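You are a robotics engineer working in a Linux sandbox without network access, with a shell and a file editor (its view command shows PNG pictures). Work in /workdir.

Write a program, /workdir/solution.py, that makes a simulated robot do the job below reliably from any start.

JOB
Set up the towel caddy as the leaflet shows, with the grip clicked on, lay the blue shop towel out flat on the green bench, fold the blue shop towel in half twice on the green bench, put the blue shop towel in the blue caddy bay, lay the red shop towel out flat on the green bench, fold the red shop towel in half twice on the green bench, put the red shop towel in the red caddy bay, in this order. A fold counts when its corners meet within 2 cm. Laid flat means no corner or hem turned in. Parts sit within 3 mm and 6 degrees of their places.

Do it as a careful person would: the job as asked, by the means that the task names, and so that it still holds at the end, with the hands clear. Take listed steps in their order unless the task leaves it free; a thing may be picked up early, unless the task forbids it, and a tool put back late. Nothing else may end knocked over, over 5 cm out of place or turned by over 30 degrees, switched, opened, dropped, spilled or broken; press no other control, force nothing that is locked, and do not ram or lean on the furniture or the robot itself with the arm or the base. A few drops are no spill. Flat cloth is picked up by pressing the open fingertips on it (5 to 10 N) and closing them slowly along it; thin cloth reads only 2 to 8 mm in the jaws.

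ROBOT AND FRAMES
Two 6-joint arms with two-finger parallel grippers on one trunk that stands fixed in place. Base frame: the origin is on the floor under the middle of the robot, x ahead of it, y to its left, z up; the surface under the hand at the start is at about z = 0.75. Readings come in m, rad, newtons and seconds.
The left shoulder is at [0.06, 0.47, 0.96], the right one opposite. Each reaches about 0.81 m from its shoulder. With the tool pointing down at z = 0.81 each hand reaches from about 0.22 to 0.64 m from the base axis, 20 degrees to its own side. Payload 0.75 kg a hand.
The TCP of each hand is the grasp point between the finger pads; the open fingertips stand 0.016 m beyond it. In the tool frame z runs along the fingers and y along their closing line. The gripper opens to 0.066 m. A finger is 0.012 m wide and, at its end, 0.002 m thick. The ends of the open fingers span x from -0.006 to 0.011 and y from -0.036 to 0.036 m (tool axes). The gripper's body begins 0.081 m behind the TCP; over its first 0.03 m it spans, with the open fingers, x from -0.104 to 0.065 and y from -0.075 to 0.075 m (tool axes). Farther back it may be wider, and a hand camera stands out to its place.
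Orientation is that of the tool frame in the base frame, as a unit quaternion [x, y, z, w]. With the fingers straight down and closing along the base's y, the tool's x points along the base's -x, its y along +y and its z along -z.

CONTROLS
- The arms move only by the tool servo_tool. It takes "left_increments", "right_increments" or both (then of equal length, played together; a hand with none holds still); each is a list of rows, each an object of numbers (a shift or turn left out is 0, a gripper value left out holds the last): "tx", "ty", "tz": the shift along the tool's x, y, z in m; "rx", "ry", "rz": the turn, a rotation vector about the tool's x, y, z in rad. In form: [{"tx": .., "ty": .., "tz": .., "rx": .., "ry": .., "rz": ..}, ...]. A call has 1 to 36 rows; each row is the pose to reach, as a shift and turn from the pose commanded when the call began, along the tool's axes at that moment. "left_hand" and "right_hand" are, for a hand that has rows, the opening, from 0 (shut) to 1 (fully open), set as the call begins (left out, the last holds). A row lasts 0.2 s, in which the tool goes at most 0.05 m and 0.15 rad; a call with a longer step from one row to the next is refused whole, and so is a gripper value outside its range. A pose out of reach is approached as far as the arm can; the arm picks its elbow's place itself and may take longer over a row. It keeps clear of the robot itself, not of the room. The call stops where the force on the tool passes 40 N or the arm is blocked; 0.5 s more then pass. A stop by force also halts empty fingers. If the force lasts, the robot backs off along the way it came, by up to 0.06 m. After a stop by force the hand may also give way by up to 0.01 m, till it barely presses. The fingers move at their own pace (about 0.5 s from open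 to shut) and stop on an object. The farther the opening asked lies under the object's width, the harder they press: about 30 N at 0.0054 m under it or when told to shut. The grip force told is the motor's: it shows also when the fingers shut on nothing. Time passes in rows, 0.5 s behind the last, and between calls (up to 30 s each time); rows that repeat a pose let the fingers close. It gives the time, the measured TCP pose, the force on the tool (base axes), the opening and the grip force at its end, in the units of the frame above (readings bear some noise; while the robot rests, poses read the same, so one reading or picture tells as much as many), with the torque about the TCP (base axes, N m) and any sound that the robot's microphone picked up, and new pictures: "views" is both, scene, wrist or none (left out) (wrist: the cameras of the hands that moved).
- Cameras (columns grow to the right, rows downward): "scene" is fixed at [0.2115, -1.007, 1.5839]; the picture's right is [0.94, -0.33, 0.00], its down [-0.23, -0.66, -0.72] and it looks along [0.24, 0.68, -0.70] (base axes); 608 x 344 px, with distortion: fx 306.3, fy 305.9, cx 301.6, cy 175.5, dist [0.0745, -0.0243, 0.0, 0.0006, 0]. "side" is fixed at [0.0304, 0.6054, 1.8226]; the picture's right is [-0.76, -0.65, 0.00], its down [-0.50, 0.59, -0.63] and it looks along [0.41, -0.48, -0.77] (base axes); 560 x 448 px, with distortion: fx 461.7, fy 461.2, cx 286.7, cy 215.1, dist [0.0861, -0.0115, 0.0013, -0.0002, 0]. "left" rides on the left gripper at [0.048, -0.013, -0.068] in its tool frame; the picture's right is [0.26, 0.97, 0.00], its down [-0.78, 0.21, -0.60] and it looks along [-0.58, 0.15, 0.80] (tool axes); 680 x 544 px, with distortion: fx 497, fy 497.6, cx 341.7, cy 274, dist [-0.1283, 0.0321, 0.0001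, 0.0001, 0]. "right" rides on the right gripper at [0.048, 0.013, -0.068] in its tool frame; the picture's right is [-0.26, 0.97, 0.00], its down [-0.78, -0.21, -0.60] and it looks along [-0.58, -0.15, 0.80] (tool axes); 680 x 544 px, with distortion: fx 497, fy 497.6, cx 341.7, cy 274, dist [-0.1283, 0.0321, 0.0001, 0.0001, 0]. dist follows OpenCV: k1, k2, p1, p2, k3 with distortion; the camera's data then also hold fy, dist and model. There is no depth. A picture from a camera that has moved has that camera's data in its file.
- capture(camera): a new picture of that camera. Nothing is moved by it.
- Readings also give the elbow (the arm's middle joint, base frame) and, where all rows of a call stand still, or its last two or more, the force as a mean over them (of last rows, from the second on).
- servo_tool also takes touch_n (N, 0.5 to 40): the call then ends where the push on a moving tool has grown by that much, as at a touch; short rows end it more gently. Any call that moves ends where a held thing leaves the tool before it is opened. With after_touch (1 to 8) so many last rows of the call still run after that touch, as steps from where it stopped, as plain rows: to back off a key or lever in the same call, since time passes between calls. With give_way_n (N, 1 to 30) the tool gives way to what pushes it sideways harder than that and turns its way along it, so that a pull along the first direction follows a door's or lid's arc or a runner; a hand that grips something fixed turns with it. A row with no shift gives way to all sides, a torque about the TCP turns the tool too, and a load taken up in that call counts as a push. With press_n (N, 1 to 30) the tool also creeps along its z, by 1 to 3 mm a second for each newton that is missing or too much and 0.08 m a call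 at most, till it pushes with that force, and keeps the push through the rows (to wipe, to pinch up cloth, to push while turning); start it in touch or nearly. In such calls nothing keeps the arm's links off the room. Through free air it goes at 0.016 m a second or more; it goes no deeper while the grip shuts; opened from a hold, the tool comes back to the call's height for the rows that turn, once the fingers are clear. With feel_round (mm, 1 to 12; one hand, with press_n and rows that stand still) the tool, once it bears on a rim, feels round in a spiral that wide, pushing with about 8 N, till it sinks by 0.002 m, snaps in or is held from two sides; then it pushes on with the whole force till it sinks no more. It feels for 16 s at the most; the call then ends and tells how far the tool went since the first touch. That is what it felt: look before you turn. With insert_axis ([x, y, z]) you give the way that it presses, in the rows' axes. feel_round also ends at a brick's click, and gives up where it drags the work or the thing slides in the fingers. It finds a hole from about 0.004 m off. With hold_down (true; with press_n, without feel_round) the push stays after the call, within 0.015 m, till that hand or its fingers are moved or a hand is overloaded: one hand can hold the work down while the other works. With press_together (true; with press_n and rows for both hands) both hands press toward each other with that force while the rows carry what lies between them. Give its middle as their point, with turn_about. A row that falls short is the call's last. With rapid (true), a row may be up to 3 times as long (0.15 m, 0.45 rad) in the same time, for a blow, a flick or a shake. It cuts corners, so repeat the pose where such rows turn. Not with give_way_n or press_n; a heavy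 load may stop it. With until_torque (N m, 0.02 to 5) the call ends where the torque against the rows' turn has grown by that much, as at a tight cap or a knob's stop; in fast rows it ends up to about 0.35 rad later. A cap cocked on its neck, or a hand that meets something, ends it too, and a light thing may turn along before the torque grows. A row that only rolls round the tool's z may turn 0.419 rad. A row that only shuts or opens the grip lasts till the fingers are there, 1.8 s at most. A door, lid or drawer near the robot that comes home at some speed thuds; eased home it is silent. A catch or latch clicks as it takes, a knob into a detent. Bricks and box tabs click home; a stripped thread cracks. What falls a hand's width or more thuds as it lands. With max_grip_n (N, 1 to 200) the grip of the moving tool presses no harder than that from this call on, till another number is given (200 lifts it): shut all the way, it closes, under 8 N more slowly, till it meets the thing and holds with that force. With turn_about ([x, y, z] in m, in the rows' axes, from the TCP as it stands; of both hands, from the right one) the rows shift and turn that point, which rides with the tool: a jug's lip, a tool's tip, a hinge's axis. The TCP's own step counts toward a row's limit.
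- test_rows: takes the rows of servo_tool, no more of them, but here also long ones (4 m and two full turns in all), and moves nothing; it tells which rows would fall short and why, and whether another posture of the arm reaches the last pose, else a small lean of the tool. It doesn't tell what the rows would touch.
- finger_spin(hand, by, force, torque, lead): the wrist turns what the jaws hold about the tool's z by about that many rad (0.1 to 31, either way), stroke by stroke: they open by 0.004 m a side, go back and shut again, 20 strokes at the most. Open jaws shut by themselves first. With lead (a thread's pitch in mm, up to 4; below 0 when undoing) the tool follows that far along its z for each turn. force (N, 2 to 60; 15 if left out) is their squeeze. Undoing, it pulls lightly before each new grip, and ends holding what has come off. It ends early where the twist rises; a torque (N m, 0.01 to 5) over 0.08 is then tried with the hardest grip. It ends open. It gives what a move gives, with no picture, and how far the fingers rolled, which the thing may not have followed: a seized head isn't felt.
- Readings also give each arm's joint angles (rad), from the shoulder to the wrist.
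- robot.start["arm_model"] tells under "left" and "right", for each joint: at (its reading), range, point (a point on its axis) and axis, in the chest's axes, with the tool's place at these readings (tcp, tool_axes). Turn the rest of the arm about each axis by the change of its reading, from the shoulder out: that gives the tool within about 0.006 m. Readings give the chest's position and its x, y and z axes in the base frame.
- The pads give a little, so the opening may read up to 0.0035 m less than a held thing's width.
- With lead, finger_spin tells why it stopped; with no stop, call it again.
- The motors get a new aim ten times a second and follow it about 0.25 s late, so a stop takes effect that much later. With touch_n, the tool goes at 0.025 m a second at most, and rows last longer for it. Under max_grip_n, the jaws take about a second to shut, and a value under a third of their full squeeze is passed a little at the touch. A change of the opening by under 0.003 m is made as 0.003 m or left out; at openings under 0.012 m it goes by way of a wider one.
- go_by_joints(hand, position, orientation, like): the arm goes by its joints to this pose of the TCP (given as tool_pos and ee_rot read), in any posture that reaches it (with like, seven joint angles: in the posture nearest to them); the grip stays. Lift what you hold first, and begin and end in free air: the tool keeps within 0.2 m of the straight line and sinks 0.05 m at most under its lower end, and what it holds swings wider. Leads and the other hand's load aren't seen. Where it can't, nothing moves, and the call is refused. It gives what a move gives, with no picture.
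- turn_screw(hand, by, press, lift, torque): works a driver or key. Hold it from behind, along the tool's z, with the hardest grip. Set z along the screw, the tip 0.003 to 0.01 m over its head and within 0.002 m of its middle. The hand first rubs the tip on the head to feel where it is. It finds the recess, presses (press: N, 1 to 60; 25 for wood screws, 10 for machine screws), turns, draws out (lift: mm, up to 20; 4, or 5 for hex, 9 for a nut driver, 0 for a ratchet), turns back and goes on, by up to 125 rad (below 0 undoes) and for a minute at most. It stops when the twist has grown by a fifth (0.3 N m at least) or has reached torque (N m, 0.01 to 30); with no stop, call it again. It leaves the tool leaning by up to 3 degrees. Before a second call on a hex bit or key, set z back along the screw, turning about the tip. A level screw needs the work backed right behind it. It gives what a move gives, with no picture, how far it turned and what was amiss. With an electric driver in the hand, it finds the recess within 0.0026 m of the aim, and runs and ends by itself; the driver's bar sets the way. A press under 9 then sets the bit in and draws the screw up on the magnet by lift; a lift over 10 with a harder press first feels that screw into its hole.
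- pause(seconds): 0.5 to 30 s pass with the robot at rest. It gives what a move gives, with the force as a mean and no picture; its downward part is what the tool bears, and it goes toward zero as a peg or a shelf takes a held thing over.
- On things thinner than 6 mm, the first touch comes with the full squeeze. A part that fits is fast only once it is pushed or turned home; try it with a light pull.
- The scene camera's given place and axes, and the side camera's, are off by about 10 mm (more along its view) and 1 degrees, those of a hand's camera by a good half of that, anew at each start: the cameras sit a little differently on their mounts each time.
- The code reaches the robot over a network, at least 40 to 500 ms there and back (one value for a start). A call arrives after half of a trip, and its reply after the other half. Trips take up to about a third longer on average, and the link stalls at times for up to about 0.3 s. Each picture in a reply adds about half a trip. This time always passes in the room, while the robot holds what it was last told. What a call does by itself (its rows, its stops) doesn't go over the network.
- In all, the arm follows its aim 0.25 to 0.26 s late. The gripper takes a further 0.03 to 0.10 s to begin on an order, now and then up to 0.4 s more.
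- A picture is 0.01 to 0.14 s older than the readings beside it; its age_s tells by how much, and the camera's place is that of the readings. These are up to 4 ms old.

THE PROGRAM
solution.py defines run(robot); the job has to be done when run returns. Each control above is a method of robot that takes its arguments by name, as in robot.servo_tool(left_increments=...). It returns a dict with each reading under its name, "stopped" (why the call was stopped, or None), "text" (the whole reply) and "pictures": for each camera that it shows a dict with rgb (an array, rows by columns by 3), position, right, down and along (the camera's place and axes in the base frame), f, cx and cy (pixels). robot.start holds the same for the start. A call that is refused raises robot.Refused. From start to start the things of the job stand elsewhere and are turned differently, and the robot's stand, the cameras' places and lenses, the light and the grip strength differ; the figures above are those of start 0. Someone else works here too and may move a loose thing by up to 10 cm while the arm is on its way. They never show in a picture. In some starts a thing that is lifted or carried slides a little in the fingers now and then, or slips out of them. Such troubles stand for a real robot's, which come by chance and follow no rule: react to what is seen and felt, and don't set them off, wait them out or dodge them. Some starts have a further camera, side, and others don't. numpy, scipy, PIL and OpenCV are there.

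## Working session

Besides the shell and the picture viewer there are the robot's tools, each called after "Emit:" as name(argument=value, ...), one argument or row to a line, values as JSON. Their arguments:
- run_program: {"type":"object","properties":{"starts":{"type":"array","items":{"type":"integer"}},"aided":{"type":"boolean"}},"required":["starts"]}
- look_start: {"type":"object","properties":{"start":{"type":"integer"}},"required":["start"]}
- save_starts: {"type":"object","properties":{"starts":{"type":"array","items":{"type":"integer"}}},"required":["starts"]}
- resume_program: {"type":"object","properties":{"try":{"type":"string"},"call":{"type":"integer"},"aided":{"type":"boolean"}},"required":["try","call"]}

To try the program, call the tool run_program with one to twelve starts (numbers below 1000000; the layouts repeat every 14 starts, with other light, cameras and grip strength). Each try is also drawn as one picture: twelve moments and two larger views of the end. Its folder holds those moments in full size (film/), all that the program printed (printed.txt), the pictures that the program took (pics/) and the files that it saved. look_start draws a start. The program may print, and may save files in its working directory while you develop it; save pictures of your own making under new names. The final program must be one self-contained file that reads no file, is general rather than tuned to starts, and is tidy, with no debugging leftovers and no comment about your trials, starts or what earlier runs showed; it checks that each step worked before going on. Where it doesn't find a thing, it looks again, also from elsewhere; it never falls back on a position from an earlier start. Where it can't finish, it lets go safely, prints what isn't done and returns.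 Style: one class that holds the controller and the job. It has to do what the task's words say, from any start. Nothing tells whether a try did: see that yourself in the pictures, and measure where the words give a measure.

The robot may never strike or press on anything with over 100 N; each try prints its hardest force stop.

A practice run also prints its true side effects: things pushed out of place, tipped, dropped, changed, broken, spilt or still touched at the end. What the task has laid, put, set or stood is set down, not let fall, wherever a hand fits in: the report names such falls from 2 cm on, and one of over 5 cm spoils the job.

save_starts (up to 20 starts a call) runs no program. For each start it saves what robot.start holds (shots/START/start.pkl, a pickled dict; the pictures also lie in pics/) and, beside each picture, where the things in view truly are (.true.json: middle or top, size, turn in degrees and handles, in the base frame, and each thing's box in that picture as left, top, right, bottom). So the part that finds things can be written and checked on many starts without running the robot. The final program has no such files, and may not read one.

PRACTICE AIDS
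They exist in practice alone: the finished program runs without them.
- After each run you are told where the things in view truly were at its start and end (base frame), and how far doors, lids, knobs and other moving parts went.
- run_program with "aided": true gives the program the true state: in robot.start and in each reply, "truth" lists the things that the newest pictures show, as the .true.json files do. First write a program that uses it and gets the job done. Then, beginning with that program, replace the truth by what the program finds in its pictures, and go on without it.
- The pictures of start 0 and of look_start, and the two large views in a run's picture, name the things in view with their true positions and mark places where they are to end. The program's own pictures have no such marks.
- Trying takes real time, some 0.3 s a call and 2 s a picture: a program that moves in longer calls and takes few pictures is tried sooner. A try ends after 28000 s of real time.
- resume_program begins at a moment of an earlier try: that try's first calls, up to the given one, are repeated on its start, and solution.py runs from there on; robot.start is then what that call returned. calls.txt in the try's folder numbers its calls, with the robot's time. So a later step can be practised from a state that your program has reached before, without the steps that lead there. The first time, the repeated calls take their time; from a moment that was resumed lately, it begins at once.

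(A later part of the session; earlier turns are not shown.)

```bash
cd /workdir && cat src/p1_init.py src/p2_motion.py src/p3_vision.py
```

```text
def project(view, camera, points):
    """Pixels of points, for the view's lens at this camera pose."""
    local = (np.reshape(points, (-1, 3)) - camera[0]) @ camera[1]
    x, y = local[:, :2].T / np.maximum(local[:, 2], 1e-3)
    r2 = np.minimum(x * x + y * y, 2.0)
    k1, k2, p1, p2 = view.dist[:4]
    radial = 1 + k1 * r2 + k2 * r2 * r2
    bent = np.c_[x * radial + 2 * p1 * x * y + p2 * (r2 + 2 * x * x),
                 y * radial + p1 * (r2 + 2 * y * y) + 2 * p2 * x * y]
    return bent * view.lens.diagonal()[:2] + view.lens[:2, 2]


def rays(view, pixels):
    """World directions of pixels."""
    flat = cv2.undistortPoints(np.reshape(pixels, (-1, 1, 2)).astype(float), view.lens, view.dist)[:, 0]
    return np.c_[flat, np.ones(len(flat))] @ view.camera[1].T


def on_level(view, pixels, height):
    """Where pixels lie if they are at this height over the bench."""
    way = rays(view, pixels)
    return view.camera[0] + way * ((BENCH_Z + height - view.camera[0][2]) / way[:, 2:])


def sample(image, pixels):
    """The values of an image or a mask at pixels (a two-dimensional array of them), zero outside."""
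    pixels = pixels.astype(np.float32)
    values = cv2.remap(image, pixels[..., 0], pixels[..., 1], cv2.INTER_LINEAR, borderValue=0)
    return values / np.float32(255 if image.ndim == 2 else 1)


def grid(low, high, step, height=0.0):
    """Points over the bench: rows run along x, columns along y."""
    x, y = np.meshgrid(np.arange(low[0], high[0], step), np.arange(low[1], high[1], step), indexing="ij")
    return np.dstack([x, y, np.full_like(x, BENCH_Z + height)])


def pixels_of(view, points):
    """The pixels of a grid of world points; those behind the camera lie far outside."""
    pixels = project(view, view.camera, points).reshape(*points.shape[:-1], 2)
    local = (points - view.camera[0]) @ view.camera[1]
    pixels[np.linalg.norm(local[..., :2], axis=-1) > 1.3 * local[..., 2]] = -100
    return pixels


def chroma(rgb, blur=0.8):
    """Log red/green, log blue/green and brightness."""
    image = cv2.GaussianBlur(rgb.astype(np.float32), (0, 0), blur) + 2
    return np.log(image[..., 0] / image[..., 1]), np.log(image[..., 2] / image[..., 1]), image.max(2)


def edge(start, end, outward, inside, outside, spacing=0.004):
    """A straight edge of a model, between two kinds of colour."""
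    start, end = np.array(start, float), np.array(end, float)
    length = np.linalg.norm(end - start)
    along = np.linspace(0.0015, length - 0.0015, max(3, int(length / spacing)))
    return SimpleNamespace(points=start + along[:, None] * unit(end - start), tangent=unit(end - start),
                           outward=np.array(outward, float), inside=inside, outside=outside)


class TowelJob:
    """The controller of both arms and the job they do."""

    def __init__(self, robot):
        self.robot = robot
        self.state = robot.start
        self.arms = {hand: self.make_arm(hand) for hand in HANDS}
        for hand, arm in self.arms.items():
            picture = robot.start["pictures"][hand]
            arm.command = arm.goal = self.read_pose(hand)
            arm.mount = arm.read_mount = compose(invert(arm.goal), self.read_camera(picture))
            arm.gains = self.white_balance(picture["rgb"])
        self.caddy = self.held = None
        self.chance = np.random.default_rng(0)

    # ------------------------------------------------------------------ kinematics

    def make_arm(self, hand):
        start = self.robot.start
        model = start["arm_model"][hand]
        chest, axes = np.array(start["chest position"]), np.array(start["chest axes"]).T
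        limits = np.array(model["range"])[JOINTS]
        tool = Rotation.from_matrix(axes @ np.array(model["tool_axes"]).T).as_matrix()
        return SimpleNamespace(
            home=np.array(model["at"])[JOINTS], low=limits[:, 0], high=limits[:, 1],
            points=chest + np.array(model["point"])[JOINTS] @ axes.T,
            axes=unit(np.array(model["axis"])[JOINTS] @ axes.T),
            tool=(chest + axes @ np.array(model["tcp"]), tool),
            offset=np.zeros(6), base=(np.zeros(3), np.eye(3)), way=np.zeros(6), opening=1.0, lost=True)

    def forward(self, hand, q):
        """The tool's pose and Jacobian at these joint angles."""
        arm = self.arms[hand]
        (shift, rotation), axes, points = arm.base, [], []
        for axis, point, angle in zip(arm.axes, arm.points, q - arm.home):
            axes.append(rotation @ axis)
            points.append(rotation @ point + shift)
            rotation = rotation @ turn(axis * angle)
            shift = points[-1] - rotation @ point
        pose = compose((shift, rotation), arm.tool)
        axes = np.array(axes)
        return pose, np.vstack([np.cross(axes, pose[0] - np.array(points)).T, axes.T])

    def inverse(self, hand, pose, seed):
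        """Joint angles near the seed for this pose, and how far they miss it."""
        q = np.array(seed, float)
        for _ in range(40):
            now, jacobian = self.forward(hand, q)
            miss = gap(now, pose)
            if np.abs(miss).max() < 1e-5:
                break
            step = np.linalg.solve(jacobian.T @ jacobian + 1e-5 * np.eye(6), jacobian.T @ miss)
            q += step * min(1.0, 0.4 / np.abs(step).max())
        return q, np.abs(miss).max()

    def posture(self, hand, pose, margin=0.06):
        """Elbow-up joint angles for this pose, or None where it is not comfortably in reach."""
        arm = self.arms[hand]
        side = np.sign(arm.axes[0][2])
        wrist = pose[0] - 0.2 * pose[1][:, 2] - arm.points[1]
        if np.linalg.norm(wrist) > 0.6 - margin / 8:
            return None
        azimuth = bearing(wrist)
        roll = wrap(azimuth - bearing(turn([0, 0, -np.pi / 2]) @ pose[1][:, 1]))
        q, miss = self.inverse(hand, pose, [side * azimuth, 0.3, 1.6, 0.0, 1.3, side * roll])
        inside = (q > arm.low + margin).all() and (q < arm.high - margin).all()
        return q if miss < 1e-4 and inside and q[4] > 0.25 else None

    def read_pose(self, hand):
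        rotation = Rotation.from_quat(self.state[hand + "_ee_rot"]).as_matrix()
        return compose(self.arms[hand].base, (np.array(self.state[hand + "_tool_pos"]), rotation))

    def joints(self, hand):
        """The true joint angles: the motors' readings plus their calibrated offsets."""
        seed = np.array(self.state[hand + "_joint angles"])[JOINTS]
        return self.inverse(hand, self.read_pose(hand), seed)[0] + self.arms[hand].offset

    def pose(self, hand):
        return self.forward(hand, self.joints(hand))[0]

    def width(self, hand):
        return self.state[hand + "_gripper_width"]

    # ---------------------------------------------------------------------- motion

    @staticmethod
    def lag(q, way):
        """How far each joint rests from its command after moving that way (sag and friction)."""
        upper, fore, tool = np.sin([q[1] + 0.197, q[1] + q[2], q[1] + q[2] + q[4]])
        rising = [-2.8, -13.8 + 8.9 * upper + 13.5 * fore + 4.9 * tool, -1.0, -2.3, -4.6, -2.9]
        falling = [2.8, 9.5 + 26.4 * upper + 19.2 * fore + 5.1 * tool, 14.5, 2.3, 3.0, 2.9]
        return (np.array(rising) * (1 + way) + np.array(falling) * (1 - way)) / 2000

    def commands(self, hand, path, forces):
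        """Poses to command so that the soft arm follows the path and pushes with the forces."""
        arm = self.arms[hand]
        q = anchor = self.joints(hand)
        way, poses = arm.way.copy(), []
        for pose, force in zip(path, forces):
            q, miss = self.inverse(hand, pose, q)
            if miss > 1e-3 or (q < arm.low).any() or (q > arm.high).any():
                raise JobError(f"the {hand} hand cannot reach {np.round(pose[0], 2)}")
            moved = np.abs(q - anchor) > 0.0008
            way[moved], anchor = np.sign(q - anchor)[moved], np.where(moved, q, anchor)
            bend = self.forward(hand, q)[1][:3].T @ force / STIFFNESS
            poses.append(self.forward(hand, q - arm.offset - self.lag(q, way) + bend)[0])
        return poses, way

    def servo(self, commands, grip=None, **options):
        """Plays commanded poses, as many for each hand. Returns why it stopped early, if it did."""
        queue = [{hand: self.arms[hand].command for hand in commands}]
        for poses in zip(*commands.values()):
            last, row = queue[-1], dict(zip(commands, poses))
            steps = [gap(last[hand], row[hand]) for hand in commands]
            parts = int(max(max(np.linalg.norm(s[:3]) / ROW_SHIFT, np.linalg.norm(s[3:]) / ROW_TURN)
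                            for s in steps) / (2.9 if options.get("rapid") else 1)) + 1
            queue += [{hand: blend(last[hand], row[hand], k / parts) for hand in commands}
                      for k in range(1, parts + 1)]
        for first in range(1, len(queue), MAX_ROWS):
            rows, call = queue[first:first + MAX_ROWS], dict(options)
            for hand in commands:
                arm = self.arms[hand]
                shifts = [compose(invert(arm.command), row[hand]) for row in rows]
                call[hand + "_increments"] = [
                    dict(zip(("tx", "ty", "tz", "rx", "ry", "rz"), map(float, (*p, *turn_of(r)))))
                    for p, r in shifts]
                if grip and hand in grip:
                    call[hand + "_hand"] = arm.opening = float(np.clip(grip[hand], 0, 1))
            self.state = self.robot.servo_tool(**call)
            for hand in commands:
                self.arms[hand].command = rows[-1][hand]
            stopped = self.state["stopped"] or next(
                (news for news in ("out of reach", "commanded pose") if news in self.state["text"]), None)
            if stopped:
                for hand in commands:
                    self.arms[hand].lost = True
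                return stopped
        return None

    def jump(self, hand, pose, q=None):
        """Goes by the joints through free air; this also makes the commanded pose known again."""
        arm = self.arms[hand]
        q = self.posture(hand, pose, 0.02) if q is None else q
        if q is None:
            raise JobError(f"the {hand} hand cannot reach {np.round(pose[0], 2)}")
        way = q - self.joints(hand)
        way = np.sign(way) * (np.abs(way) > 0.003)
        motors = q - arm.offset - self.lag(q, way)
        command = self.forward(hand, motors)[0]
        position, rotation = compose(invert(arm.base), command)
        self.state = self.robot.go_by_joints(
            hand=hand, position=position.tolist(), orientation=Rotation.from_matrix(rotation).as_quat().tolist(),
            like=np.insert(motors, 2, 0.0).tolist())
        arm.command, arm.goal, arm.way, arm.lost = command, pose, way, False

    def try_jump(self, hand, pose):
        """Jumps to the pose if there is a way, and tells whether there was."""
        try:
            self.jump(hand, pose)
        except (JobError, self.robot.Refused):
            return False
        return True

    def follow(self, paths, grip=None, forces=None, **options):
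        """Follows one pose a row with each hand. Returns why it stopped early, if it did."""
        commands = {}
        for hand, path in paths.items():
            arm = self.arms[hand]
            if arm.lost:
                self.jump(hand, self.pose(hand), self.joints(hand))
            push = (forces or {}).get(hand, np.zeros(3))
            commands[hand], arm.way = self.commands(hand, path, np.broadcast_to(push, (len(path), 3)))
            arm.goal = path[-1]
        return self.servo(commands, grip, **options)

    def move(self, routes, speed=0.2, rest=0, **options):
        """Eases each hand through its waypoints (poses, or points at the same orientation)."""
        legs = {}
        for hand, route in routes.items():
            legs[hand] = [self.pose(hand)]
            facing = self.arms[hand].goal[1]
            for stop in route if isinstance(route, list) else [route]:
                facing = stop[1] if isinstance(stop, tuple) else facing
                legs[hand].append(stop if isinstance(stop, tuple) else (np.array(stop, float), facing))
        times = np.max([[max(np.linalg.norm(step[:3]) / speed, np.linalg.norm(step[3:]) / 0.62, 0.01)
                         for step in map(gap, leg[:-1], leg[1:])] for leg in legs.values()], axis=0)
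        marks = np.r_[0, np.cumsum(times)]
        count = int(np.ceil(marks[-1] / ROW_TIME)) + 1
        pace = np.minimum(1, np.minimum(np.arange(count) + 0.6, np.arange(count, 0, -1) - 0.4))
        places = np.interp(np.cumsum(pace) / pace.sum() * marks[-1], marks, np.arange(len(marks)))
        paths = {hand: [blend(leg[k], leg[k + 1], place - k)
                        for place in places for k in [min(int(place), len(leg) - 2)]] + [leg[-1]] * rest
                 for hand, leg in legs.items()}
        return self.follow(paths, **options)

    def hold(self, hands, rows=1, **options):
        """Keeps the commanded poses for some rows, as while the fingers move."""
        return self.servo({hand: [self.arms[hand].command] * rows for hand in hands}, **options)

    # ---------------------------------------------------------------------- vision

    @staticmethod
    def read_camera(picture):
        axes = np.array([picture["right"], picture["down"], picture["along"]]).T
        return np.array(picture["position"]), Rotation.from_matrix(axes).as_matrix()

    @staticmethod
    def white_balance(rgb):
        """Channel gains that give the bench its standard colour and brightness."""
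        a, b, light = chroma(rgb, 2)
        bench = (light > 55) & (a > -0.34) & (a < 0.12) & (b > -0.45) & (b < -0.06) & (a + b < -0.22)
        if bench.sum() < 3000:
            return np.ones(3, np.float32)
        gains = np.exp([-0.13 - np.median(a[bench]), 0, -0.25 - np.median(b[bench])])
        return (gains * 120 / np.median(rgb[..., 1][bench])).astype(np.float32)

    @staticmethod
    def classify(rgb):
        """A mask for each kind of colour, and for what may lie beside each colour of part."""
        a, b, light = chroma(rgb)
        lit = light > 30
        masks = dict(red=(a > 0.55) & (a + b > 0.2) & lit, blue=(b > 0.06) & (a < -0.08) & (b - a > 0.2) & (b > -0.35 * a) & lit,
                     wood=(a > 0.1) & (b < -0.33) & (a + b < 0) & lit, light=light > 70,
                     dark=(light < 62) & (np.abs(a - 0.02) < 0.22) & (np.abs(b + 0.1) < 0.24),
                     green=(a < 0) & (a + b < -0.18) & (b < 0.1) & (light > 18))
        masks["brown"] = (a > 0.33) & (a + b < 0) & ~masks["red"]
        masks["grey"] = ((np.abs(a - 0.03) < 0.17) & (b > -0.36) & (b < 0.14) & (a + b > -0.25) & (light < 125)
                         | (light < 46) & (np.abs(a) < 0.3))
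        masks.update({"not " + part.colour: ~masks[part.colour] & ~masks["dark"] for part in PARTS})
        return {kind: mask * np.uint8(255) for kind, mask in masks.items()}

    def make_view(self, hand, picture):
        """A hand camera's picture with its calibrated pose and its colour masks."""
        arm = self.arms[hand]
        tool = compose(arm.base, compose(self.read_camera(picture), invert(arm.read_mount)))
        motors = self.inverse(hand, tool, self.joints(hand) - arm.offset)[0]
        rgb = picture["rgb"] * arm.gains
        lens = np.array([[picture["f"], 0, picture["cx"]], [0, picture.get("fy", picture["f"]), picture["cy"]],
                         [0, 0, 1]])
        dist = np.array(picture.get("dist", [0.0] * 5))
        masks = self.classify(rgb)
        masks["seen"] = 255 - self.finger_shadow(lens, dist, arm.mount, self.width(hand), rgb.shape[:2])
        return self.update(SimpleNamespace(hand=hand, motors=motors, width=self.width(hand), lens=lens, dist=dist,
                                           rgb=np.clip(cv2.GaussianBlur(rgb, (0, 0), 0.6) + 0.5, 0, 255).astype(np.uint8),
                                           masks=masks))

    @staticmethod
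    def finger_shadow(lens, dist, mount, width, shape):
        """The pixels that the hand's own fingers hide."""
        mask = np.zeros(shape, np.uint8)
        for side in (-1, 1):
            outline = [(x, side * (width / 2 + y), z) for z, xs, ys in (
                (0.017, (-0.002, 0.0095), (-0.001, 0.003)), (-0.03, (-0.019, 0.019), (-0.001, 0.024)),
                (-0.055, (-0.028, 0.022), (-0.001, 0.034))) for x in xs for y in ys]
            edges = np.concatenate([np.linspace(a, b, 6) for a, b in itertools.combinations(outline, 2)])
            pixels = project(SimpleNamespace(lens=lens, dist=dist), mount, edges)
            cv2.fillConvexPoly(mask, cv2.convexHull(np.clip(pixels, -3000, 3000).astype(np.int32)), 255)
        return mask

    def look(self, hand):
        return self.make_view(hand, self.robot.capture(camera=hand)["pictures"][hand])

    def vantage(self, hand, target, distance, slant):
        """A reachable pose whose camera looks at the target, or None.

        slant is the camera's wished offset from above the target, as a share of its height.
        """
        arm = self.arms[hand]
        wished, easy = -unit([*slant, 1]), unit(target - at((0.34, 0.6 * arm.points[1][1]), 0.3))
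        for share in np.linspace(0, 1, 11):
            along, options = unit(wished + share * (easy - wished)), []
            for spin in np.arange(-3, 3.1, 0.3):
                right = unit(np.cross(heading(spin), along))
                rotation = np.array([right, np.cross(along, right), along]).T
                pose = compose((target - distance * along, rotation), invert(arm.mount))
                q = self.posture(hand, pose, 0.15) if self.clear_of_room(pose) and pose[0][0] > 0.2 else None
                if q is not None and abs(q[5]) < 2.6 and abs(q[3]) < 1.3:
                    options.append((abs(q[3]) + 0.3 * abs(q[5]), pose))
            if options:
                return min(options, key=lambda option: option[0])[1]
        return None

    @staticmethod
    def clear_of_room(pose):
        """Whether the gripper's body and camera keep off the bench, the leaflet and the side table."""
        x, y, z = np.vstack([body_of(pose), fingertips_of(pose)]).T
        return not ((z[:8] < BENCH_Z + 0.012).any() or (x > 0.8).any() or (y < -0.63).any()
                    or ((x > 0.64 + 0.45 * (z - BENCH_Z)) & (y < -0.15) & (z < 1.04)).any())

    @staticmethod
    def trace(view, camera, line, reach):
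        """Seeks a model edge across its projection. Returns its points, their pixels and normals."""
        pixels = project(view, camera, line.points)
        tangent = unit(project(view, camera, line.points + 1e-3 * line.tangent) - pixels)
        normal = tangent[:, ::-1] * [-1, 1]
        normal *= np.sign(((project(view, camera, line.points + 1e-3 * line.outward) - pixels)
                           * normal).sum(1))[:, None]
        steps = np.arange(-reach - 5, reach + 5.1, 0.5)
        across = pixels[:, None] + normal[:, None] * steps[:, None]
        count, rows = len(steps) - 20, np.arange(len(pixels))
        inside, outside = (sample(view.masks[kind], across) for kind in (line.inside, line.outside))
        colour = sample(view.rgb, across)
        contrast = np.linalg.norm(colour[:, 12:12 + count] - colour[:, 8:8 + count], axis=2)
        fits = np.minimum(np.mean([inside[:, k:k + count] for k in range(1, 7)], 0),
                          np.mean([outside[:, k:k + count] for k in range(14, 20)], 0)) > 0.75
        if line.inside == line.outside:
            fits &= contrast > 6
        best = np.argmax(fits * contrast * (1 - 0.5 * np.abs(steps[10:-10]) / reach), 1)
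        found = fits[rows, best] & ((line.points - camera[0]) @ camera[1][:, 2] > 0.03)
        window = colour[rows[:, None], best[:, None] + np.arange(4, 17)]
        window = window - window[:, :2].mean(1, keepdims=True)
        change = window[:, -2:].mean(1, keepdims=True)
        share = np.clip((window * change).sum(2) / ((change * change).sum(2) + 1e-6), 0, 1)
        shift = steps[best + 10] + (6.5 - share.sum(1)) / 2
        return line.points[found], (pixels + normal * shift[:, None])[found], normal[found]

    def fit_model(self, view, thing, model, reaches, spread):
        """Fits a thing's world pose to the edges in a view.

        model gives the edges seen from a point in the thing's frame; spread says how far each of the
        six freedoms (in the thing's frame) may differ from the guess.
        """
        prior = np.diag(1 / np.square(spread))
        step, camera = np.zeros(6), compose(invert(thing), view.camera)

        def seen_from(step):
            return compose(invert((step[:3], turn(step[3:]))), camera)

        for reach in reaches:
            traced = [self.trace(view, seen_from(step), line, reach) for line in model(seen_from(step)[0])]
            points, pixels, normals = map(np.concatenate, zip(*traced))
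            if len(points) < 10:
                return None

            def misses(step):
                return ((project(view, seen_from(step), points) - pixels) * normals).sum(1)

            for scale in np.maximum(reach / np.array([2, 4, 8, 8]), 0.6):
                miss = misses(step)
                slopes = np.array([misses(step + 1e-5 * axis) - miss for axis in np.eye(6)]).T / 1e-5
                weighted = slopes.T / (1 + (miss / scale) ** 2) / max(scale, 1) ** 2
                step = step - np.linalg.solve(weighted @ slopes + prior, weighted @ miss + prior @ step)
        camera, good = seen_from(step), np.abs(misses(step)) < 1.2
        slopes = np.array([((project(view, nudge(camera, 1e-5 * axis), points) - project(view, camera, points))
                            * normals).sum(1)[good] for axis in np.eye(6)]) / 1e-5
        return SimpleNamespace(pose=compose(thing, (step[:3], turn(step[3:]))), camera=camera, view=view,
                               support=int(good.sum()), traced=len(points), information=slopes @ slopes.T)

    @staticmethod
    def caddy_edges(eye):
        """The floor labels and the caddy's outline against the bench."""
        lines = []
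        for colour, middle in LABELS.items():
            for side in (-1, 1):
                u, v = middle + side * 0.025, side * 0.055
                lines.append(edge((u, -0.055, 0.0067), (u, 0.055, 0.0067), (side, 0, 0), colour, "wood"))
                lines.append(edge((middle - 0.025, v, 0.0067), (middle + 0.025, v, 0.0067), (0, side, 0),
                                  colour, "wood", 0.003))
        for side in (-1, 1):
            v, z = side * CADDY_V, RIM * (side * eye[1] < CADDY_V)
            lines.append(edge((-CADDY_U, v, z), (CADDY_U, v, z), (0, side, 1 if z else -1), "wood", "green", 0.006))
            for end in (-1, 1):
                u, z = end * CADDY_U, RIM * (end * eye[0] < CADDY_U)
                lines.append(edge((u, side * 0.035, z), (u, v, z), (end, 0, 1 if z else -1), "wood", "green"))
        return lines

    @staticmethod
    def part_edges(part, eye, any_colour=False):
        """The part's silhouette, seen from a point in its frame."""
        ring = np.array([(0, v, z) for v, z in part.outline] + [(0, -v, z) for v, z in part.outline[::-1]])
        normals = unit(np.cross(np.roll(ring, -1, 0) - ring, [1, 0, 0]))
        facing = ((eye - ring) * normals).sum(1) > 0
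        half, corners, lines = np.array([part.thick / 2, 0, 0]), [], []
        for k, (start, end) in enumerate(zip(ring, np.roll(ring, -1, 0))):
            corners += [(start + side * half, end + side * half, normals[k] + [side, 0, 0]) for side in (-1, 1)
                        if facing[k] != (side * eye[0] > half[0])]
            if facing[k] != facing[k - 1]:
                corners.append((start - half, start + half, normals[k] + normals[k - 1]))
        for start, end, outward in corners:
            along = unit(end - start)
            grazing = unit(np.cross(along, start - eye))
            shift = part.rounded * (grazing * np.sign(grazing @ outward) - outward)
            lines.append(edge(start + shift + part.rounded * along, end + shift - part.rounded * along, outward,
                              *(("seen", "seen") if any_colour else (part.colour, "not " + part.colour)), 0.002))
        return lines

    @staticmethod
    def finger_edges(width):
        """The outline of the fingers' ends, in the tool frame."""
        lines = []
        for side in (-1, 1):
            front, back = (np.array([x, side * (width / 2 - 0.0002), 0.0154]) for x in (-0.0011, 0.0088))
            heel = back + [0, side * 0.0018, 0]
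            lines += [edge(front, back + [0, side * 0.0002, 0.0003], (0, 0, 1), "dark", "light", 0.0008),
                      edge(front, front + [-0.0126, side * 0.0035, -0.035], (-1, 0, 0), "dark", "light", 0.002),
                      edge(heel, heel + [0.004, side * 0.0087, -0.02], (0.3, side * 0.3, 1), "dark", "light", 0.0015)]
        return lines
```

```bash
cd /workdir && cat src/p4_calib.py src/p5_caddy.py
```

```text
    # ----------------------------------------------------------------- calibration

    def park(self, hand):
        if np.linalg.norm(self.pose(hand)[0] - PARKED[hand]) > 0.02:
            self.jump(hand, (np.array(PARKED[hand]), hand_down(0.0)))

    @staticmethod
    def search_caddy(view):
        """The rough pose that best matches the caddy's colours, anywhere on the bench."""
        step, points = 0.006, grid((0.0, -0.9), (1.0, 0.7), 0.006, 0.02)
        pixels = pixels_of(view, points)
        maps = {kind: sample(view.masks[kind], pixels) for kind in ("wood", "green", "red", "blue")}
        maps["tray"] = maps["wood"] - maps["green"]
        x, y = np.mgrid[-44:45, -44:45] * step
        best = (-np.inf,)
        for yaw in np.arange(-3.1, 3.2, 0.07):
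            u, v = x * np.cos(yaw) + y * np.sin(yaw), y * np.cos(yaw) - x * np.sin(yaw)
            beyond = np.maximum(np.abs(u) - CADDY_U, np.abs(v) - CADDY_V)
            kernels = {"tray": 2.0 * (beyond < 0) - (beyond < 0.03)}
            kernels.update({colour: 2.0 * (np.abs(u - middle) < 0.025) * (np.abs(v) < 0.055)
                            for colour, middle in LABELS.items()})
            score = sum(cv2.filter2D(maps[kind], -1, kernel) for kind, kernel in kernels.items())
            best = max(best, (float(score.max()), int(score.argmax()), yaw))
        return at(points.reshape(-1, 3)[best[1]], 0), turn([0, 0, best[2]])

    def sight_caddy(self, view, guess, doubt=0.025):
        """The best fit of the caddy's edges near a guessed pose, or None."""
        starts = [compose(guess, (doubt * np.array([u, v, 0]), np.eye(3)))
                  for u, v in ((0, 0), (1, 0), (-1, 0), (0, 1), (0, -1))[:5 if doubt else 1]]
        fits = [self.fit_model(view, start, self.caddy_edges, (30, 16, 8, 4, 3)[0 if doubt else 2:],
                               [0.03] * 3 + [0.1] * 3) for start in starts]
        return max((fit for fit in fits if fit and fit.support > 70), key=lambda fit: fit.support, default=None)

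    def sight_fingers(self, view):
        """The camera's pose in the tool frame, from the fingers' outline. None if that is unclear."""
        fit = self.fit_model(view, view.tool, lambda eye: self.finger_edges(view.width), (80, 50, 30, 16, 8, 4, 3),
                             [0.01] * 3 + [0.02] * 3)
        return fit if fit and fit.support > max(50, 0.85 * fit.traced) else None

    def solve_calibration(self, sights, finger_sights):
        """Joint offsets, camera mounts, shoulder poses and the caddy's place that explain the fits.

        Returns each sight's misfit in standard deviations.
        """
        def whitener(fit, floor):
            covariance = 0.15 * np.linalg.inv(fit.information + np.eye(6)) + np.diag(np.repeat(floor, 3) ** 2)
            return np.linalg.cholesky(np.linalg.inv(covariance)).T

        def misfits(x):
            for arm, own in zip(self.arms.values(), (x[:17], x[17:34])):
                tilt = turn([own[15], own[16], 0])
                arm.offset, arm.mount, arm.lost = own[:6], nudge(arm.read_mount, own[6:12]), True
                arm.base = (own[12:15] + arm.points[1] - tilt @ arm.points[1], tilt)
            self.caddy = (at(guess[0][:2] + x[34:36], 0), turn([0, 0, bearing(guess[1][:, 0]) + x[36]]))
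            rows = []
            for fit, weight in zip(sights + finger_sights, weights):
                arm = self.arms[fit.view.hand]
                camera = arm.mount
                if len(rows) < len(sights):
                    tool = self.forward(fit.view.hand, fit.view.motors + arm.offset)[0]
                    camera = compose(invert(self.caddy), compose(tool, camera))
                rows.append(weight @ gap(fit.camera, camera))
            return np.r_[np.concatenate(rows), x / spread]

        guess = sights[0].pose
        weights = [whitener(fit, (0.0003, 0.001)) for fit in sights]
        weights += [whitener(fit, (0.0002, 0.002)) for fit in finger_sights]
        spread = np.r_[np.tile(CALIBRATION_SPREAD, 2), 0.05, 0.05, 0.2]
        x = least_squares(misfits, np.zeros(37), x_scale=spread, max_nfev=6).x
        x = least_squares(misfits, x, x_scale=spread, loss="soft_l1", f_scale=3, max_nfev=8).x
        return np.sqrt((misfits(x)[:6 * len(sights)].reshape(-1, 6) ** 2).mean(1))

    def find_caddy(self):
        """Looks over the bench from high up till the caddy shows."""
        for x, y, yaw in ((0.30, -0.38, 0), (0.32, -0.25, -30), (0.36, -0.42, 40), (0.30, -0.15, 30)):
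            self.jump("right", (np.array([x, y, 1.08]), hand_down(np.radians(yaw), np.radians(-25))))
            view = self.look("right")
            sight = self.sight_caddy(view, self.search_caddy(view))
            if sight and sight.support > 180:
                return sight
        raise JobError("the caddy is not to be seen")

    def update(self, view):
        """The view with its poses brought up to the present calibration."""
        arm = self.arms[view.hand]
        view.tool = self.forward(view.hand, view.motors + arm.offset)[0]
        view.camera = compose(view.tool, arm.mount)
        return view

    def calibrate(self):
        """Learns where hands and cameras truly are, from many views of the caddy."""
        self.park("left")
        for _ in range(3):
            sights, fingers = [self.find_caddy()], []
            views, self.caddy = [sights[0].view], sights[0].pose
            for hand, rows in CADDY_VIEWS.items():
                for row in rows:
                    if self.try_jump(hand, (at(self.caddy[0], 0) + row[:3], hand_down(*np.radians(row[3:])))):
                        views.append(self.look(hand))
                        sights += filter(None, [self.sight_caddy(views[-1], self.caddy)])
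                        fingers += filter(None, [self.sight_fingers(views[-1])])
                        misfit = self.solve_calibration(sights, fingers)
                        if misfit.max() > 5:
                            sights.pop(int(np.argmax(misfit)))
                            self.solve_calibration(sights, fingers)
                self.park(hand)
            sights = list(filter(None, [self.sight_caddy(self.update(view), self.caddy, 0) for view in views]))
            misfit = self.solve_calibration(sights, fingers)
            hands = [fit.view.hand for fit, miss in zip(sights, misfit) if miss < 3.5]
            self.log("calibration", len(views), [fit.support for fit in sights], len(fingers), misfit)
            if all(hands.count(hand) > 3 and any(fit.view.hand == hand for fit in fingers) for hand in HANDS) \
                    and len(hands) > 0.75 * len(views):
                return
        raise JobError("the hands could not be calibrated")

    # ----------------------------------------------------------------------- caddy

    def view_caddy(self, u, v, distance, yaw, pitch):
        """The right hand's view of a place in the caddy's frame, or None where it has no way there."""
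        mount = self.arms["right"].mount
        rotation = hand_down(np.radians(yaw), np.radians(pitch)) @ mount[1]
        pose = compose(self.caddy, compose(((u, v, 0.03) - distance * rotation[:, 2], rotation), invert(mount)))
        return self.look("right") if self.clear_of_room(pose) and self.try_jump("right", pose) else None

    def place_caddy(self, pose):
        self.caddy = (at(pose[0], 0), turn([0, 0, bearing(pose[1][:, 0])]))

    def track_caddy(self, view, reaches=(16, 8, 4, 3)):
        """Brings the caddy's place up to date from a view. Tells whether enough of it showed."""
        fit = self.fit_model(view, self.caddy, self.caddy_edges, reaches, [0.003, 0.003, 1e-5, 1e-4, 1e-4, 0.01])
        if not fit or fit.support < max(40, 0.6 * fit.traced):
            return False
        self.place_caddy(fit.pose)
        return True

    def survey(self, places):
        """Views of places in and round the caddy, with the caddy's own place checked first."""
        for _ in range(3):
            views = list(filter(None, (self.view_caddy(*place) for place in places)))
            sights = [sight for view in views for sight in [self.sight_caddy(view, self.caddy, 0)] if sight]
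            sight = max(sights, key=lambda sight: sight.support, default=None)
            if sight and sight.support > 90 and self.track_caddy(sight.view):
                return views
            self.place_caddy(self.find_caddy().pose)
        raise JobError("the caddy is not to be seen")

    def sight_part(self, part, view, guess, spread, reaches=(24, 12, 6, 4, 3), any_colour=False):
        """The fit of a part near a guessed pose, with the share of its silhouette that was found."""
        fit = self.fit_model(view, guess, lambda eye: self.part_edges(part, eye, any_colour), reaches, spread)
        if fit:
            points = np.concatenate([line.points for line in self.part_edges(part, fit.camera[0])])
            in_sight = sample(view.masks["seen"], project(view, fit.camera, points)[None]).sum()
            fit.share = fit.support / max(in_sight, 0.5 * len(points))
        return fit

    def resight_part(self, part, view, guess, spread, wide):
        """The fit of a part that is most likely still at the guess; it is sought widely only if that fits better."""
        near = self.sight_part(part, view, guess, np.divide(spread, 5), (7, 4, 3))
        far = self.sight_part(part, view, guess, spread, (wide, wide // 2, 8, 4, 3))
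        return far if far and far.share > max(0.55, near.share + 0.25 if near else 0) else near

    @staticmethod
    def colour_on(part, view, pose):
        """How much of the part's top has the part's colour, if it is at this pose; None if that is out of sight."""
        (half, _), (_, height) = part.outline[-2:]
        top = [(u * part.thick, v * half, height - 0.005) for u in (-0.25, 0, 0.25) for v in np.linspace(-0.75, 0.75, 9)]
        pixels = project(view, compose(invert(pose), view.camera), top)[None]
        seen = sample(view.masks["seen"], pixels)
        return (seen * sample(view.masks[part.colour], pixels)).sum() / seen.sum() if seen.mean() > 0.4 else None

    def search_part(self, part, views):
        """Rough poses at which the views show the part standing."""
        step, height, length = 0.002, part.outline[1][1], 2 * part.outline[0][0]
        points = grid((0.16, -0.66), (0.72, 0.1), step, FLOOR + height)
        votes = []
        for view in views:
            pixels = pixels_of(view, points)
            vote = sample(view.masks["seen"], pixels) * (2 * sample(view.masks[part.colour], pixels) - 1)
            if part.colour in LABELS:
                drop = (view.camera[0][2] - BENCH_Z - FLOOR) / (view.camera[0][2] - points[0, 0, 2])
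                behind = (view.camera[0] + drop * (points - view.camera[0]) - self.caddy[0]) @ self.caddy[1]
                vote[(np.abs(behind[..., 0] - LABELS[part.colour]) < 0.028) & (np.abs(behind[..., 1]) < 0.058)
                     & (vote > 0)] = 0.3
            votes.append(vote)
        least = np.min(votes, 0)
        shape = np.where(least < -0.5, -1, np.max(votes, 0)).astype(np.float32)
        x, y = np.mgrid[-55:56, -55:56] * step
        yaws, scores = bearing(self.caddy[1][:, 0]) + np.arange(-15, 15) * np.pi / 30, []
        for yaw in yaws:
            beyond = np.maximum(np.abs(x * np.cos(yaw) + y * np.sin(yaw)) - part.thick / 2,
                                np.abs(y * np.cos(yaw) - x * np.sin(yaw)) - length / 2)
            core, ring = beyond < 0, (beyond > 0.002) & (beyond < 0.01)
            scores.append(cv2.filter2D(shape, -1, core / core.sum() - 0.7 * ring / ring.sum()))
        score, best, poses = np.max(scores, 0), np.argmax(scores, 0), []
        for _ in range(3):
            k = np.unravel_index(score.argmax(), score.shape)
            inside = (np.abs((points[k] - self.caddy[0]) @ self.caddy[1])[:2] < [CADDY_U, CADDY_V]).all()
            poses.append((at(points[k], FLOOR * inside), turn([0, 0, yaws[best[k]]])))
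            score[np.linalg.norm(points - points[k], axis=2) < 0.02] = -1
        return poses

    def find_part(self, part):
        """The pose at which the part stands."""
        for places in SURVEYS:
            views = self.survey(places)
            guesses = self.search_part(part, views)
            if part is DIVIDER:
                guesses.append(compose(self.caddy, placed(*SPARE_SLOT)))
            fits = [self.sight_part(part, view, guess, STANDING) for guess in guesses for view in views]
            self.log(part.name, "find", [fit and round(float(fit.share), 2) for fit in fits])
            fits = [fit for fit in fits if fit and all(
                colour is None or colour > 0.6 for colour in (self.colour_on(part, view, fit.pose) for view in views))]
            best = max(fits, key=lambda fit: fit.share, default=None)
            self.log(part.name, "best", best and self.rel(best.pose))
            if best and best.share > 0.4:
                return best.pose
        raise JobError(f"the {part.name} is not to be seen")

    @staticmethod
    def grasp_of(part):
        """The tool's pose on the part, in the part's frame."""
        return fingertips_at((0, 0, part.hold), hand_down(0.0 if part.by_ends else np.pi / 2, part.pitch))

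    @staticmethod
    def play_of(part):
        """The freedoms in which a held part may lie off its place between the fingers."""
        return np.array([1, 0, 1, 0, 1, 0] if part.by_ends else [0, 1, 1, 1, 0, 0])

    def holds(self, part):
        size = 2 * part.outline[0][0] if part.by_ends else part.thick
        return abs(self.width("right") - size + 0.001) < 0.003

    def pick_part(self, part, pose, fixed):
        """Takes the part and lifts it clear of the caddy's rim. Tells whether it is held.

        fixed says that the part sits in the caddy's slots or on its wall, and so goes with the caddy.
        """
        grasp, inside = self.grasp_of(part), compose(invert(self.caddy), pose)
        self.jump("right", raised(compose(pose, grasp), 0.12))
        self.move({"right": raised(compose(pose, grasp), 0.06)}, grip={"right": 1.0})
        view = self.look("right")
        if fixed:
            if not self.track_caddy(view) and part is DIVIDER:
                return False
            pose = compose(self.caddy, inside)
        else:
            fit = self.resight_part(part, view, pose, STANDING, 24)
            self.log("hover", fit and (fit.share, fit.support, self.rel(fit.pose)))
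            if fit and fit.share > 0.6:
                pose = fit.pose
            elif not fit or fit.share < 0.2 or (self.colour_on(part, view, pose) or 0) < 0.8:
                return False
        goal = compose(pose, grasp)
        self.move({"right": raised(goal, 0.035)}, grip={"right": 1.0 if part.by_ends else (part.thick + 0.016) / JAW})
        self.move({"right": goal}, speed=0.08, rest=1)
        self.hold(["right"], grip={"right": 0.0}, max_grip_n=200)
        self.log("shut", self.width("right"), self.rel(compose(self.pose("right"), invert(grasp))))
        shift = gap(placed(), compose(grasp, compose(invert(self.pose("right")), pose)))
        self.held = compose(invert(grasp), nudge(placed(), shift * self.play_of(part)))
        if self.holds(part):
            self.move({"right": raised(goal, RIM + 0.005)}, speed=0.08)
        return self.holds(part)

    def part_at(self, part, u=0.0, v=0.0, z=0.0, lean=0.0):
        """The tool's pose that has the held part this far off its seat."""
        offset = (np.add(part.seat, (u, v, z)), turn([0, lean, 0]))
        return compose(compose(self.caddy, offset), invert(self.held))

    @staticmethod
    def hide_part(part, view, pose):
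        """Blanks the part out of the view's colour masks."""
        body = [(u * (part.thick / 2 + 0.002), side * (v + 0.002), z + 0.002 * np.sign(z - 0.001))
                for v, z in part.outline for u in (-1, 1) for side in (-1, 1)]
        pixels = np.clip(project(view, compose(invert(pose), view.camera), body), -3000, 3000)
        for mask in view.masks.values():
            cv2.fillConvexPoly(mask, cv2.convexHull(pixels.astype(np.int32)), 0)

    def carry_part(self, part):
        """Brings the held part over its seat, by way of a look at the caddy and at the part in the fingers."""
        u, v, z = compose(invert(self.caddy), compose(self.pose("right"), self.held))[0] - part.seat
        crossing = part.by_ends and (part.pause != 0 or u * part.seat[0] < -0.8 * part.seat[0] ** 2)
        over = max(z, (0.105 if crossing else RIM + 0.012) - part.seat[2], part.entry + 0.02)
        self.move({"right": [self.part_at(part, u, v, over), self.part_at(part, part.pause, 0, over)]}, speed=0.15)
        view = self.look("right")
        spread = np.where(self.play_of(part), [0.003] * 3 + [0.08] * 3, [0.0001] * 3 + [0.001] * 3)
        fit = self.resight_part(part, view, compose(view.tool, self.held), spread, 48)
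        self.log("held", fit and (fit.share, fit.support, fit.traced, gap(placed(), compose(invert(compose(view.tool, self.held)), fit.pose)) * 1000))
        if fit and fit.share > 0.55:
            self.held = compose(invert(view.tool), fit.pose)
        self.hide_part(part, view, compose(view.tool, self.held))
        before = self.caddy
        tracked = self.track_caddy(view)
        self.log("track", tracked, gap(before, self.caddy) * 1000)
        self.move({"right": [self.part_at(part, z=over), self.part_at(part, part.beside, 0, part.entry + 0.018, part.lean)]},
                  speed=0.1)
        self.move({"right": self.part_at(part, part.beside, 0, part.entry + 0.003, part.lean)}, speed=0.025)

    def insert_part(self, part, aside):
        """Feels the held part into its place: it sways across the caddy, slides along it and straightens up.

        Tells whether it went in.
        """
        beside, lean, push = part.beside, part.lean, part.feel
        rim, ledge = part.entry - 0.002, part.entry - part.notch - 0.0006
        keys = [(0, beside, 0, rim + 0.004, lean, 0), (3, beside, 0, rim, lean, 1)]
        keys += [(5 + 2 * k, beside, sway, rim, lean, 2) for k, sway in enumerate((0.002, -0.002, 0.0013, -0.001, 0))]
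        keys += [(15, beside, 0, ledge, lean, push), (21, -beside, 0, ledge, lean, push),
                 (26, -0.5 * beside, 0, ledge - 0.001, 0, push), (27, -0.4 * beside, 0, ledge - 0.001, 0, push),
                 (31, 0, 0, ledge - 0.008, 0, 1), (32, 0, 0, ledge - 0.008, 0, 1)]
        marks, *columns = zip(*keys)
        u, v, z, lean, push = (np.interp(np.arange(1, marks[-1] + 1), marks, column) for column in columns)
        path = [self.part_at(part, *row) for row in zip(u, v + aside, z, lean)]
        for rows in (slice(0, 15), slice(15, None)):
            stopped = self.follow({"right": path[rows]}, forces={"right": np.outer(push[rows], -UP)})
            short = self.pose("right")[0][2] - path[rows][-1][0][2]
            self.log("entered", stopped, short * 1000, self.state["right_contact_force"], self.width("right"))
            if stopped or short > (0.002 if rows.start else 0.004) or not self.holds(part):
                return False
        return True

    def press(self, force):
        """Pushes straight down with growing force, till something clicks. Tells whether it did."""
        (x, y, _), rotation = self.arms["right"].goal
        for push in range(4, force + 1, 4):
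            pose = (np.array([x, y, self.pose("right")[0][2] - 0.001]), rotation)
            stopped = self.follow({"right": [pose] * 2}, forces={"right": -push * UP})
            self.log("press", push, self.rel((fingertips_of(self.pose("right")), self.caddy[1]))[0], self.state["right_contact_force"])
            clicked = "heard" in self.state["text"]
            if stopped or clicked:
                break
        self.follow({"right": [self.pose("right")]})
        return clicked

    def push_home(self, part):
        """Pushes on the part's top with the shut fingers. Tells whether it clicked."""
        top = np.add(part.seat, (0, 0, part.outline[-1][1] + 0.004))
        pose = compose(self.caddy, fingertips_at(top, hand_down(0.0, part.pitch)))
        self.move({"right": at(self.pose("right")[0], top[2] + 0.04)})
        self.move({"right": raised(pose, 0.02)}, grip={"right": 0.0})
        self.move({"right": pose}, speed=0.06)
        return self.press(part.push)

    def fit_part(self, part):
        """Puts the held part in its place and lets go of it. Tells whether it clicked."""
        for aside in (0.0, 0.0, 0.003, -0.003, 0.006, -0.006):
            self.carry_part(part)
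            if not self.holds(part):
                return False
            if self.insert_part(part, aside):
                break
            self.move({"right": self.pose("right")[0] + 0.025 * UP}, speed=0.08)
        else:
            raise JobError(f"the {part.name} does not go into its place")
        self.move({"right": self.part_at(part, 0, aside, 0.005 if part.by_ends else 0.002)}, speed=0.05)
        clicked = not part.by_ends and self.press(part.push)
        self.hold(["right"], grip={"right": 1.0 if part.by_ends else (part.thick + 0.02) / JAW})
        return self.push_home(part) if part.by_ends else clicked

    def check_seat(self, part):
        """Looks at the part's place. Tells whether the part is there, and whether it sits right."""
        self.move({"right": at(self.pose("right")[0], 0.15)}, grip={"right": max(self.arms["right"].opening, 0.1)})
        self.hold(["right"], grip={"right": 1.0})
        view = self.survey([part.view])[0]
        seat = compose(self.caddy, placed(*part.seat))
        fit = self.sight_part(part, view, seat, [0.0003, 0.002, 0.002, 0.05, 0.005, 0.005], (8, 5, 4), True)
        colour = self.colour_on(part, view, seat) or 0
        off = gap(placed(), compose(invert(seat), fit.pose)) if fit else np.ones(6)
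        self.log("seated", part.name, colour, fit and (fit.share, fit.support), off * 1000)
        return colour > 0.25, colour > 0.25 and fit.share > 0.55 and abs(off[2]) < 0.0025 and abs(off[3]) < 0.05

    def install(self, part):
        there = False
        for _ in range(6):
            if there and part is GRIP:
                clicked = self.push_home(part)
            else:
                pose = compose(self.caddy, raised(placed(*part.seat), 0.005)) if there else self.find_part(part)
                parked = np.abs(compose(invert(self.caddy), pose)[0] - SPARE_SLOT).max() < 0.006 and part is DIVIDER
                pose = compose(self.caddy, placed(*SPARE_SLOT)) if parked else pose
                clicked = self.pick_part(part, pose, there or parked) and self.fit_part(part)
                self.hold(["right"], grip={"right": min(1.0, (self.width("right") + 0.012) / JAW)})
            there, right = self.check_seat(part)
            if clicked and there if part is GRIP else right:
                return
        raise JobError(f"the {part.name} is not in its place")

    def set_up_caddy(self):
        for part in PARTS:
            self.install(part)
            self.mark(part)
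```

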